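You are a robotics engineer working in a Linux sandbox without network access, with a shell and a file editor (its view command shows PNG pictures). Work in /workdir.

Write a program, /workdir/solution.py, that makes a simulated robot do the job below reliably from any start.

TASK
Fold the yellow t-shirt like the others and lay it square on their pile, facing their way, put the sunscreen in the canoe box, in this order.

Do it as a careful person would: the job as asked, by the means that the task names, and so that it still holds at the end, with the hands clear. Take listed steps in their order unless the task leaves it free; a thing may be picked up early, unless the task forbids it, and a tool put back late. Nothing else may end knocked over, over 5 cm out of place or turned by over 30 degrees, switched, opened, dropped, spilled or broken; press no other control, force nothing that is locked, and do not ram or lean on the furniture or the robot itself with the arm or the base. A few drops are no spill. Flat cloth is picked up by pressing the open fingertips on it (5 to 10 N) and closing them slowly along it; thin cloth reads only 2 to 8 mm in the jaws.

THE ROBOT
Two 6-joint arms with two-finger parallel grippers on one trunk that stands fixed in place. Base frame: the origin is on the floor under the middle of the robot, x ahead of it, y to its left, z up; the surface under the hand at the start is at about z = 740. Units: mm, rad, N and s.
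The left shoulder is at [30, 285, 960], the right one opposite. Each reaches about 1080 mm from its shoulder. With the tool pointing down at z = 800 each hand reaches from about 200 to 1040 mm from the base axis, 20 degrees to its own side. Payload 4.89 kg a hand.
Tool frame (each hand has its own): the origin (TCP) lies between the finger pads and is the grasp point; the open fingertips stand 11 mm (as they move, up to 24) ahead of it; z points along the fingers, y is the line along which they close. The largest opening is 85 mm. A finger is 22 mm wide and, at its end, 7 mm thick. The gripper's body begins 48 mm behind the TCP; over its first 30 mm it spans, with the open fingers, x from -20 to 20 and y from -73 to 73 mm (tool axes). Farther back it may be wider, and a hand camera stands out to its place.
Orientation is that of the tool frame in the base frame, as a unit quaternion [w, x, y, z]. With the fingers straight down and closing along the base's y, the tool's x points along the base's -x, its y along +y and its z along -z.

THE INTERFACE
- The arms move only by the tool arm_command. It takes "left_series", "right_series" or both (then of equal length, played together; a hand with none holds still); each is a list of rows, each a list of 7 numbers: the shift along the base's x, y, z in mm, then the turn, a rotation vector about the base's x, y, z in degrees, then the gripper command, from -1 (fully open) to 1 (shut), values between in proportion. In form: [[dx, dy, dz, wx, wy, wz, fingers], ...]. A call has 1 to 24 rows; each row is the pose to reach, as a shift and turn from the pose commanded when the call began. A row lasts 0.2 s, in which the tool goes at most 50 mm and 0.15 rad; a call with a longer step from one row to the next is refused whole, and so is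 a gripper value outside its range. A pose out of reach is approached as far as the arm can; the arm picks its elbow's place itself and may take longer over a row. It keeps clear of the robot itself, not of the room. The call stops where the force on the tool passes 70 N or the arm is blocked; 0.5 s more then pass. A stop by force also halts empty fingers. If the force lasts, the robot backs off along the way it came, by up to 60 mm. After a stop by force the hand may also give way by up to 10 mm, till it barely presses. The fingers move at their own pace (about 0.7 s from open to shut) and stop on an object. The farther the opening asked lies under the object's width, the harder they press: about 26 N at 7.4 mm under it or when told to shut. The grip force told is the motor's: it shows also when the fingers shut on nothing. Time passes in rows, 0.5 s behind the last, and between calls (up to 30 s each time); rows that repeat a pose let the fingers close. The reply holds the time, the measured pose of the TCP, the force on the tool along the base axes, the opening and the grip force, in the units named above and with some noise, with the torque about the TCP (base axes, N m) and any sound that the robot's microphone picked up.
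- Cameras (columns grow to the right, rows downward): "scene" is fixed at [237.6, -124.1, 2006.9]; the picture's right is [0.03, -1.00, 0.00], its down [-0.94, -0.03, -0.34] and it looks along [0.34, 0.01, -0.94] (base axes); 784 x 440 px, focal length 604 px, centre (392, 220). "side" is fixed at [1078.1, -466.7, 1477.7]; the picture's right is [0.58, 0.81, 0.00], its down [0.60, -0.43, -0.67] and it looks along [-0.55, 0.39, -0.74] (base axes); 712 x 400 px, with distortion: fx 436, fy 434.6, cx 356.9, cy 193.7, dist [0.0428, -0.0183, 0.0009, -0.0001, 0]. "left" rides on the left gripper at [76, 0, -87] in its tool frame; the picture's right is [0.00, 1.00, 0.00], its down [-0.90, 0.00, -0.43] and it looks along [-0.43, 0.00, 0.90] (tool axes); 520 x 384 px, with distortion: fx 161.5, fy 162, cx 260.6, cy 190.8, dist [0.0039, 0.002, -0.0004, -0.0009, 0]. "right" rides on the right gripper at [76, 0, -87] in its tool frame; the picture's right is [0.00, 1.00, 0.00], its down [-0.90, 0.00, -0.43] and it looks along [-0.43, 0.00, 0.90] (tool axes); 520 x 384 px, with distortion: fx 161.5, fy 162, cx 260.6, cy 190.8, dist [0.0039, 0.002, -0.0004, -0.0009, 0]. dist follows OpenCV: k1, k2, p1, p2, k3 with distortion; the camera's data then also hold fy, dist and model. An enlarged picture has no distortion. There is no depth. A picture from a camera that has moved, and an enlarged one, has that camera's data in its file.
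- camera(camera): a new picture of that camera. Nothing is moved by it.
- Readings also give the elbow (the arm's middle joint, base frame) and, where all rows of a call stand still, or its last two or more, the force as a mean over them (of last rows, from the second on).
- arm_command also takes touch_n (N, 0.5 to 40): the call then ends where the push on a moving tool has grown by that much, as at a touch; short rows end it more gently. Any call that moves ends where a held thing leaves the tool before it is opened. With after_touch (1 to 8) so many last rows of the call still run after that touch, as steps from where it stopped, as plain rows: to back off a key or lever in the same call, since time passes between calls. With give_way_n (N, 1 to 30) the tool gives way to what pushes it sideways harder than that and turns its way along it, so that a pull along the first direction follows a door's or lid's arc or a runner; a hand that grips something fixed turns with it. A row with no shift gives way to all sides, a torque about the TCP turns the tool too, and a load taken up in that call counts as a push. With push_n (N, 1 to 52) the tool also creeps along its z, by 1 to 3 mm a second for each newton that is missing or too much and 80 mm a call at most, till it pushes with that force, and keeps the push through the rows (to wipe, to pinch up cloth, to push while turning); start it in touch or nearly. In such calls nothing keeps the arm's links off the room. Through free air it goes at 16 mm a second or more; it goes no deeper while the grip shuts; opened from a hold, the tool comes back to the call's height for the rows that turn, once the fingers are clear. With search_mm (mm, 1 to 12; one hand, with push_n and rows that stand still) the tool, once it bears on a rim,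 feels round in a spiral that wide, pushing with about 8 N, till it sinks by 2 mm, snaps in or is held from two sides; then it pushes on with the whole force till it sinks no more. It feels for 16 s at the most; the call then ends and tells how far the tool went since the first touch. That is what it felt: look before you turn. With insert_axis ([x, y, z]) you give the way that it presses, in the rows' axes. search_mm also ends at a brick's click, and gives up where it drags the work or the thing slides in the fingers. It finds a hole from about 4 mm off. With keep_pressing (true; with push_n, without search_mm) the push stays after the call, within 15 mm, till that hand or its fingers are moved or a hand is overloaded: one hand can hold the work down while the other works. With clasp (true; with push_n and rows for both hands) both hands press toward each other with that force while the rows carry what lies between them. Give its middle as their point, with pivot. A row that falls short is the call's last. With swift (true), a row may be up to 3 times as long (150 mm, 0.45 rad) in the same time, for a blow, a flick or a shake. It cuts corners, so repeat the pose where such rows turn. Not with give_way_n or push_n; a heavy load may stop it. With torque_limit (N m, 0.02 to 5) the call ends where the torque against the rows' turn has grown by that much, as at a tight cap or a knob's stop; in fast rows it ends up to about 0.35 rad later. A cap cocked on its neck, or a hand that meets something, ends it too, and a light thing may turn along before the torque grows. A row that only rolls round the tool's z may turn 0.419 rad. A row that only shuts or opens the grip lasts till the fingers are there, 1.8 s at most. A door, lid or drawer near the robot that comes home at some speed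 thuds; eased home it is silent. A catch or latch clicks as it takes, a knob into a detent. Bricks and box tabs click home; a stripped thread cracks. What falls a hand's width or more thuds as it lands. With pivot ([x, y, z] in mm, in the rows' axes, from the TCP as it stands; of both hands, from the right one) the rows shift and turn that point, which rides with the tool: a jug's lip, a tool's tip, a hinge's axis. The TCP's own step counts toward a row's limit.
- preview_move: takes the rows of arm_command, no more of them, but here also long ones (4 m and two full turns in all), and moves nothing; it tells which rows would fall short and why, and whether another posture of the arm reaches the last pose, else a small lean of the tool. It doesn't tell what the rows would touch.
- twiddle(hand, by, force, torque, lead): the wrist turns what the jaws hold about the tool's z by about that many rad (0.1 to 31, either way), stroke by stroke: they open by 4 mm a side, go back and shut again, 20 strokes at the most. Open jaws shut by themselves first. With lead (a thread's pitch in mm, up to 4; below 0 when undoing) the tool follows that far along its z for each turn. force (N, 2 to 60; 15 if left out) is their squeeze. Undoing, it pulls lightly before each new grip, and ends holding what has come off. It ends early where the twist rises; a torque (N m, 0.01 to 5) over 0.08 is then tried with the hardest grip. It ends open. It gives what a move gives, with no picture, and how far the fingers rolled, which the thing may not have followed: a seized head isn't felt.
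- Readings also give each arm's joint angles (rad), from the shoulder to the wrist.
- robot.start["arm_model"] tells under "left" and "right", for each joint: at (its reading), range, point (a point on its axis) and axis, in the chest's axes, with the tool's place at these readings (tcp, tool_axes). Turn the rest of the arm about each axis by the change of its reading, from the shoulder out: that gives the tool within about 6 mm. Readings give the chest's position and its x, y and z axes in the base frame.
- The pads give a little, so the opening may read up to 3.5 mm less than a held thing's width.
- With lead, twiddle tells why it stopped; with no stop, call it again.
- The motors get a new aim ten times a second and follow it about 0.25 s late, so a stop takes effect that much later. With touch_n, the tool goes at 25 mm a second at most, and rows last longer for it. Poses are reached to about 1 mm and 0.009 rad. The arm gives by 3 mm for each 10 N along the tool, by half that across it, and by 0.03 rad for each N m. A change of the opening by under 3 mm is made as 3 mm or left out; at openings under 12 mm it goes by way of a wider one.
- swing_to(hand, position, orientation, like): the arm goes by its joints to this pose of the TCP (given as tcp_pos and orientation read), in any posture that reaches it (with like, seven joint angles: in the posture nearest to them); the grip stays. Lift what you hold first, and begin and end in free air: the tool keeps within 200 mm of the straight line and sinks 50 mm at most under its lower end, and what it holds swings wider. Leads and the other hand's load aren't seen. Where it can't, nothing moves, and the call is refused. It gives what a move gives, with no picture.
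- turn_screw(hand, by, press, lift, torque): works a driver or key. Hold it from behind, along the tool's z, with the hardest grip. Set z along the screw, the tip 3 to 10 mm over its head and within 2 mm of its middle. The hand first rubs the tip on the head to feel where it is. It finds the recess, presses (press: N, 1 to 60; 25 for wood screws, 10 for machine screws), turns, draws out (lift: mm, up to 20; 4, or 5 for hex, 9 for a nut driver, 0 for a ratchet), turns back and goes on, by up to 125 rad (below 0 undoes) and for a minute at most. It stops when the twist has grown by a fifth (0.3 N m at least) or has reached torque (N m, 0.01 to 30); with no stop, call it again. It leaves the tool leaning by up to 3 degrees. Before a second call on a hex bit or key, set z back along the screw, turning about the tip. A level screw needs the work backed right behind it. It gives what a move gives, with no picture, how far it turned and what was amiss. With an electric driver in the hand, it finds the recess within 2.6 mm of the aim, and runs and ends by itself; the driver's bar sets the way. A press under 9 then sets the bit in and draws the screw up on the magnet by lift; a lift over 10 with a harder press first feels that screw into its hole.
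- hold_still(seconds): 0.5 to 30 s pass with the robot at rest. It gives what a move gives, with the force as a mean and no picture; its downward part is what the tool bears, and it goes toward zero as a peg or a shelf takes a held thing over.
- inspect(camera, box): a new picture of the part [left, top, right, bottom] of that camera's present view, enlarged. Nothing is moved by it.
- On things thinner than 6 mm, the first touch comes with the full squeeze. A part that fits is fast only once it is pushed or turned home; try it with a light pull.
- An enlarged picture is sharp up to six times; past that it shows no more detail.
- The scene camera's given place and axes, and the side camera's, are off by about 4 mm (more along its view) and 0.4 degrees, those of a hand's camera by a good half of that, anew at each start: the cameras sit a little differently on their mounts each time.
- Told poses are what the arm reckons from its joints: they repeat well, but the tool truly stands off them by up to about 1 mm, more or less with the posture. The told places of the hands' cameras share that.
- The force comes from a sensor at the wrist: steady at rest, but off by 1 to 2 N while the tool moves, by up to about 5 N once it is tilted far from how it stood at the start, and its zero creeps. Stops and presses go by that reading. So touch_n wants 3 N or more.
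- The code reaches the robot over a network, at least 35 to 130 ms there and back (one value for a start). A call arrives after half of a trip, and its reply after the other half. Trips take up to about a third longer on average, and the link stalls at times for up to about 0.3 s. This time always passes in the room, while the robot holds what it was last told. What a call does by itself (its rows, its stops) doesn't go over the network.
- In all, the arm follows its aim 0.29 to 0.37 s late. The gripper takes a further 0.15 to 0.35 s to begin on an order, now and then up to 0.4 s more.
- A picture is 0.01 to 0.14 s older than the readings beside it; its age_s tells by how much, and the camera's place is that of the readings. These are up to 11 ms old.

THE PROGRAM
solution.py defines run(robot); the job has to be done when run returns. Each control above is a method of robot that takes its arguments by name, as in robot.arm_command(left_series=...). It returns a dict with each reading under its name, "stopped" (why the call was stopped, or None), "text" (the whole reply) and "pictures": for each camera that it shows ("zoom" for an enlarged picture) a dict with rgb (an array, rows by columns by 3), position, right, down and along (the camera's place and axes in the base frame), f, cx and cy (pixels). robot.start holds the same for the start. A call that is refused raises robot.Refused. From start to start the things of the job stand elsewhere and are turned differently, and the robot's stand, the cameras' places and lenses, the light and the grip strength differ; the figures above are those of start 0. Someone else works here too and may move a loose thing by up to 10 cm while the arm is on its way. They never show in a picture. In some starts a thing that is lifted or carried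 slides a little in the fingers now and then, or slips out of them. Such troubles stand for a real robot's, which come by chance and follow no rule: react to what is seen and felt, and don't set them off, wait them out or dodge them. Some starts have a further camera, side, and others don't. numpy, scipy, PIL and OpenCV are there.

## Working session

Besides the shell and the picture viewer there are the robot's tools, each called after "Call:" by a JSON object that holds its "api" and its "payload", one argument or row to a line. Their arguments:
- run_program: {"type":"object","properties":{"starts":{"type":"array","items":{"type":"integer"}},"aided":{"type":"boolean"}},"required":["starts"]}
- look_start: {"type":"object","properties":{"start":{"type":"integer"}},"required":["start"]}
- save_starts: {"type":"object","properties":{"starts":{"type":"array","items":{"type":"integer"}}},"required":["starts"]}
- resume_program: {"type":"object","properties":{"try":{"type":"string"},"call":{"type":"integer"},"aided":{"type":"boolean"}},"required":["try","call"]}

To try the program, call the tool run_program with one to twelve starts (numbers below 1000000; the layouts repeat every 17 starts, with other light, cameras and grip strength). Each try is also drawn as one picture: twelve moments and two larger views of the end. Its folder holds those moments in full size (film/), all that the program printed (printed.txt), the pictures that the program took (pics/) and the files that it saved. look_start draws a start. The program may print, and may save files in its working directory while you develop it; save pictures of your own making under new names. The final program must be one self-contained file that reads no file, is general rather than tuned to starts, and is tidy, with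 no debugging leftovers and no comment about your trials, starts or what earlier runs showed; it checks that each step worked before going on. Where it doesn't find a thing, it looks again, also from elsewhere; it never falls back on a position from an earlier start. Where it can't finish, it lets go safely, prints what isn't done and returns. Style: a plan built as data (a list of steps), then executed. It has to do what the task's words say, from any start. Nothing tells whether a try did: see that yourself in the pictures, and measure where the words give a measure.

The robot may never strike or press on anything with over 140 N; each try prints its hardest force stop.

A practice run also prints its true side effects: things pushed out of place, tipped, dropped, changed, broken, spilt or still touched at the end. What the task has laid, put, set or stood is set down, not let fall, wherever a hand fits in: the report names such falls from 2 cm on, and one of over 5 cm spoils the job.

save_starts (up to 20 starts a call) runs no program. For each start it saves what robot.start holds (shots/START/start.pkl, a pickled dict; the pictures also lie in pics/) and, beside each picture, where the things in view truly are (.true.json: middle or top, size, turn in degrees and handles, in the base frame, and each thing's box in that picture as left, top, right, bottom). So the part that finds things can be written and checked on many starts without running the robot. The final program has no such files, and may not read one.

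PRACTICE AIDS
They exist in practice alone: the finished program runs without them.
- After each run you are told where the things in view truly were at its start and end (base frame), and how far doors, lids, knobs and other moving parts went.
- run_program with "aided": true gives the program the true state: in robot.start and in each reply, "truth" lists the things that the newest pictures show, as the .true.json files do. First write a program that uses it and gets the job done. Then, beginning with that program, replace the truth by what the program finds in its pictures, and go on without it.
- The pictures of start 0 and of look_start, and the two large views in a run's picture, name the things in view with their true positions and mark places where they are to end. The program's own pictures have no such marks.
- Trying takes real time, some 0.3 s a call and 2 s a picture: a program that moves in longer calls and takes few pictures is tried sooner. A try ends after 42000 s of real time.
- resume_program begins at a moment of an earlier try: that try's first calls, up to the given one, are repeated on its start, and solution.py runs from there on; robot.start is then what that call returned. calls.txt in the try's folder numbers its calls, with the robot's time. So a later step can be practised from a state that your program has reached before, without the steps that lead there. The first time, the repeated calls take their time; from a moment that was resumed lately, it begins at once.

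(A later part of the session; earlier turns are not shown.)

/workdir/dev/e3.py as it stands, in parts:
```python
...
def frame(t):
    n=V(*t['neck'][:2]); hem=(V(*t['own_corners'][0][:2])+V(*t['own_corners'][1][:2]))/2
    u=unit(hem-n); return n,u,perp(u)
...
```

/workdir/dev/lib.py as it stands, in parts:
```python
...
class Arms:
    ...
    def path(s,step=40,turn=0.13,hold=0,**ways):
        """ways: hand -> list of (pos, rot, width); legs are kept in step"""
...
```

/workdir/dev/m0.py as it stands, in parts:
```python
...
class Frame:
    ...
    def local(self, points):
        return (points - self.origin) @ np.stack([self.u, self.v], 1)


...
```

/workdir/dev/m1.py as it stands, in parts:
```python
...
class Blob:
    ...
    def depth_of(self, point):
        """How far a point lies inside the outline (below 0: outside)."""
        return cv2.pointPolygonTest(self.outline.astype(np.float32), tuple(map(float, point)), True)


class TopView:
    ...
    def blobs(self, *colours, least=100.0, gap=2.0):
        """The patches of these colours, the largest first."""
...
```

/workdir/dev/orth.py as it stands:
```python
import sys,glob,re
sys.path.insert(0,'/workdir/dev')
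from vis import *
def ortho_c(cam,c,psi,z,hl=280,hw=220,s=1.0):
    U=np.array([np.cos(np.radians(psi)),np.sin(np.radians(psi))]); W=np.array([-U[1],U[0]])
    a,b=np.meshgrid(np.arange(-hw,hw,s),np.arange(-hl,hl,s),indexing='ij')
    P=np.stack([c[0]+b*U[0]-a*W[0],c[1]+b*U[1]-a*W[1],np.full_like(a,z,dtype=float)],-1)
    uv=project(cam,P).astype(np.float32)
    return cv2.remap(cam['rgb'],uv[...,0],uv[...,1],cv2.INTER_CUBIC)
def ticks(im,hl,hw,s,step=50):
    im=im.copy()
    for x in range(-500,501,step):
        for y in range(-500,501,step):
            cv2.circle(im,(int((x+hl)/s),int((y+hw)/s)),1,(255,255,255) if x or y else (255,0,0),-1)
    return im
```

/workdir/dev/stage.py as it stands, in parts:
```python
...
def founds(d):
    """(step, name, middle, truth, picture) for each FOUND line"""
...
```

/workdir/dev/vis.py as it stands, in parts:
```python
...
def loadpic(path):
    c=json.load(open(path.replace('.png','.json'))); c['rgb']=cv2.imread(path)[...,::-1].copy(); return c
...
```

View /tmp/a.png

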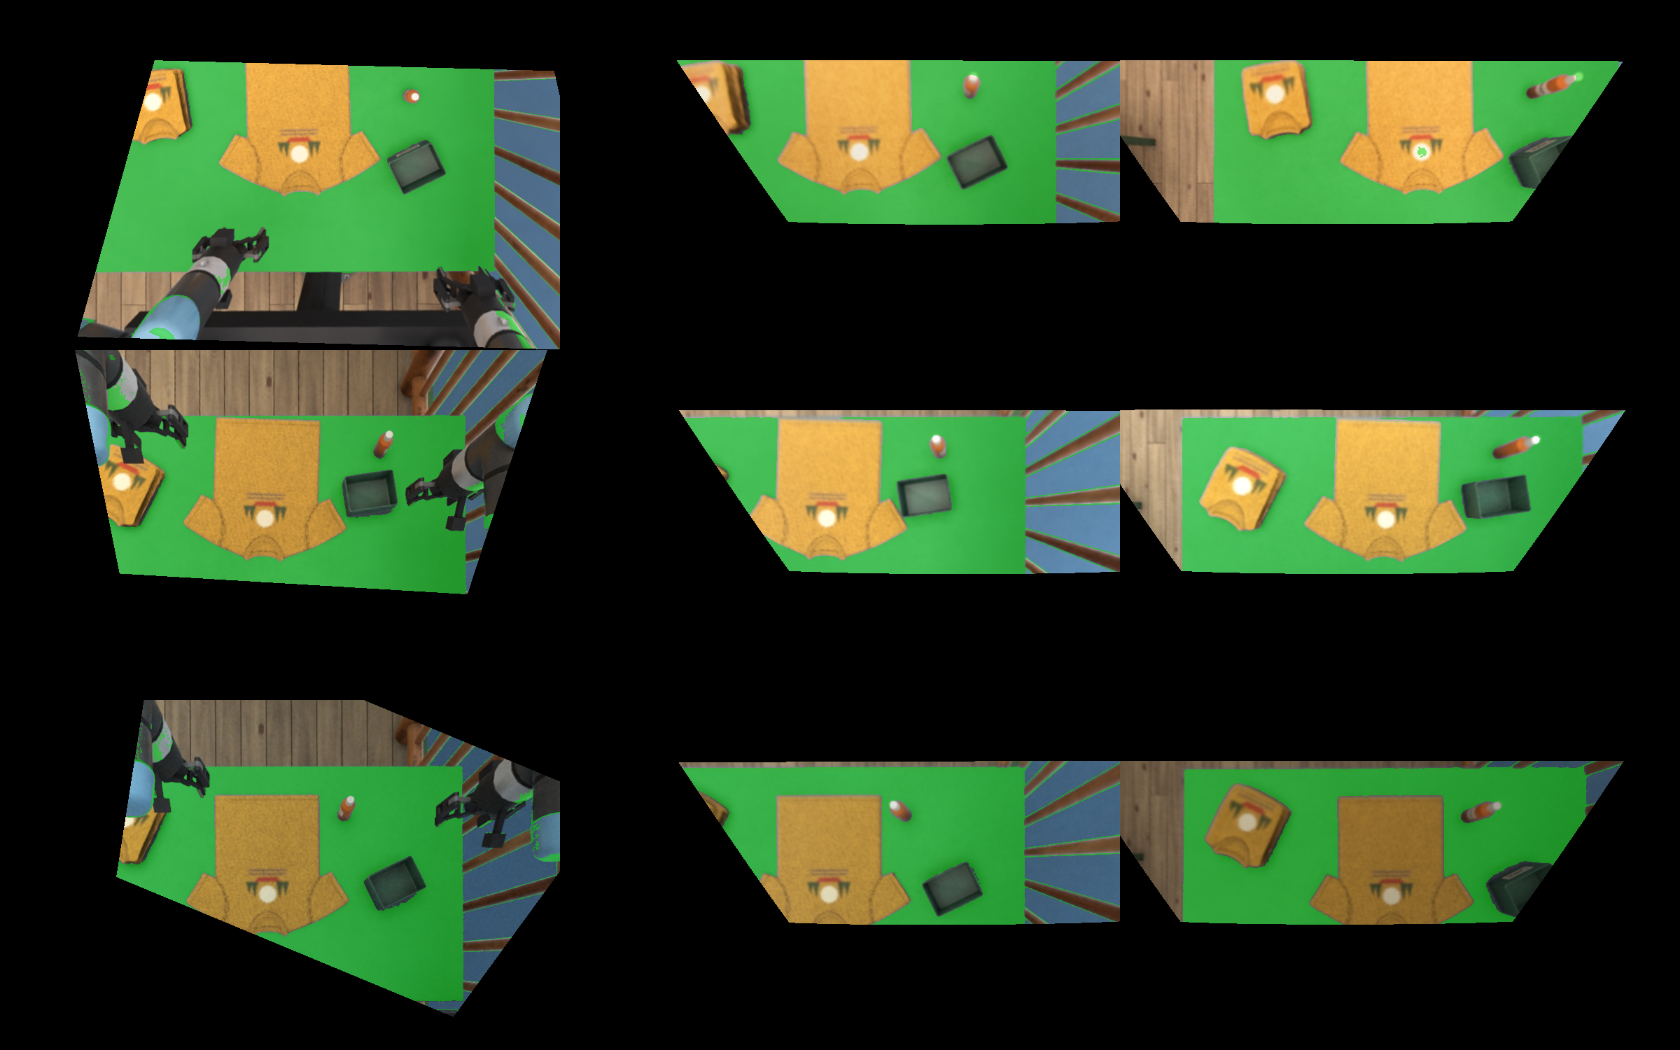

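```bash
cd /workdir; cat > /tmp/t.py <<'E'
import sys,glob,json,re; sys.path.insert(0,'/workdir/dev')
import numpy as np,cv2
from stage import *
g={}; exec(open('/workdir/dev/m0.py').read()+open('/workdir/dev/m1.py').read()+open('/workdir/dev/m2.py').read(),g)
for d in sorted(glob.glob('/workdir/runs/01[567]_start*')):
    F=founds(d); o=[d[-3:]]
    def blk(x,z,h):
        v=g['TopView'](loadpic(x[4]),x[2],250,z); b=v.blobs('yellow',least=12000); b=max(b,key=lambda b:b.depth_of(x[2])); B=g['Block'](b,h)
        w=[p for p in v.blobs('white',least=300) if b.depth_of(p.middle)>0]; return B,(w[0] if w else None)
    P=[x for x in F if x[1]=='pile'][-1]; m=re.findall(r'FOUND pile.*\n  block (\[.*?\]) (\S+)',open(d+'/log.txt').read())[-1]
    B,w=blk(P,31,float(m[1])); o+=['pile',B.frame.local(w.middle).round(),round(w.area)]; PB=B
    x=[x for x in F if x[0]=='line_up' and x[1]=='shirt']
    if x:
        B,w=blk(x[0],22,-12); u,v=B.frame.local(B.blob.outline).T
        o+=['pack',[round(B.length/2-u[(s*v>35)&(s*v<70)].min()) for s in (1,-1)],w and round(w.area)]
    x=[x for x in F if x[0] in('square_up','check_pile')]
    if x:
        B,w=blk(x[0],58,PB.frame.heading); o+=['top',PB.frame.local(w.middle).round(),'union',PB.frame.local(B.frame.origin).round()]
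    print(*o)
E
python /tmp/t.py
```

```text
119 pile [16. -2.] 2026 pack [228, 227] 1803 top [8. 8.] union [-8.  1.]
120 pile [16. -2.] 1830 pack [190, 184] 761 top [-1. 22.] union [-8.  2.]
122 pile [16. -2.] 1981 pack [183, 191] None top [-12.   7.] union [-13.  -5.]
125 pile [16. -2.] 2027 pack [234, 230] 1791 top [4. 3.] union [-3.  0.]
126 pile [16. -2.] 2037 pack [228, 229] 1543 top [9. 6.] union [-3.  5.]
127 pile [16. -2.] 2058 pack [235, 229] 1749 top [ 7. 10.] union [-7.  5.]
128 pile [16. -2.] 2016 pack [231, 234] 1686 top [8. 8.] union [ 0. -1.]
129 pile [16. -2.] 2042 pack [222, 226] 2017 top [14. -3.] union [-5. -5.]
130 pile [16. -1.] 2009 pack [220, 192] 1517 top [2. 6.] union [ 5. -0.]
132 pile [16. -2.] 1975 pack [182, 196] 455 top [-5. 14.] union [-16.   3.]
133 pile [16. -1.] 2002 pack [232, 230] 1930 top [-4.  9.] union [-13.  -0.]
135 pile [16. -1.] 1953 pack [232, 228] 834 top [7. 7.] union [7. 0.]
136 pile [16. -2.] 2005 pack [222, 222] 1650 top [10. -3.] union [-5. -6.]
137 pile [16. -2.] 1761
138 pile [15. -2.] 1945 pack [228, 225] 1735 top [ 10. -14.] union [6. 2.]
139 pile [16. -2.] 1981 pack [236, 226] 1678 top [7. 8.] union [ 2. -5.]
140 pile [17. -2.] 1631 pack [227, 224] 1590 top [15.  9.] union [ 4. -2.]
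141 pile [16. -2.] 1767 pack [227, 225] 1622 top [11.  6.] union [ 1. -4.]
142 pile [16. -1.] 2012 pack [224, 221] 1776 top [-20.   8.] union [ 5. 11.]
146 pile [16. -2.] 1996 pack [226, 223] 1509 top [10.  2.] union [11.  6.]
148 pile [16. -2.] 2007 pack [229, 225] 1574 top [ 5. -1.] union [ 1. -9.]
149 pile [16. -2.] 2065 pack [221, 222] 1577 top [16.  9.] union [ 2. -5.]
151 pile [16. -2.] 1998 pack [225, 229] 1809 top [  9. -16.] union [  3. -12.]
152 pile [16. -2.] 2094
154 pile [16. -2.] 2083 pack [229, 228] 1617 top [ 6. -9.] union [ 3. -6.]
155 pile [16. -2.] 2054 pack [195, 181] None
158 pile [16. -2.] 2078 pack [226, 224] 1678 top [13.  8.] union [1. 5.]
159 pile [16. -2.] 1979 pack [227, 225] 1793 top [11.  7.] union [ 3. -0.]
160 pile [16. -2.] 2136 pack [209, 190] None
161 pile [16. -2.] 1949 pack [241, 187] 1169 top [-1.  7.] union [-7.  3.]
162 pile [16. -2.] 1970 pack [222, 214] 1578 top [10.  4.] union [ 2. -1.]
163 pile [16. -2.] 1852
164 pile [16. -2.] 1905 pack [212, 171] None
166 pile [16. -2.] 2044 pack [223, 225] 1922 top [11.  7.] union [ 1. -1.]
167 pile [16. -1.] 1923 pack [235, 219] 1753 top [3. 8.] union [-0. -4.]
169 pile [16. -2.] 1967 pack [223, 214] 1546 top [ 7. 14.] union [-3.  4.]
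```

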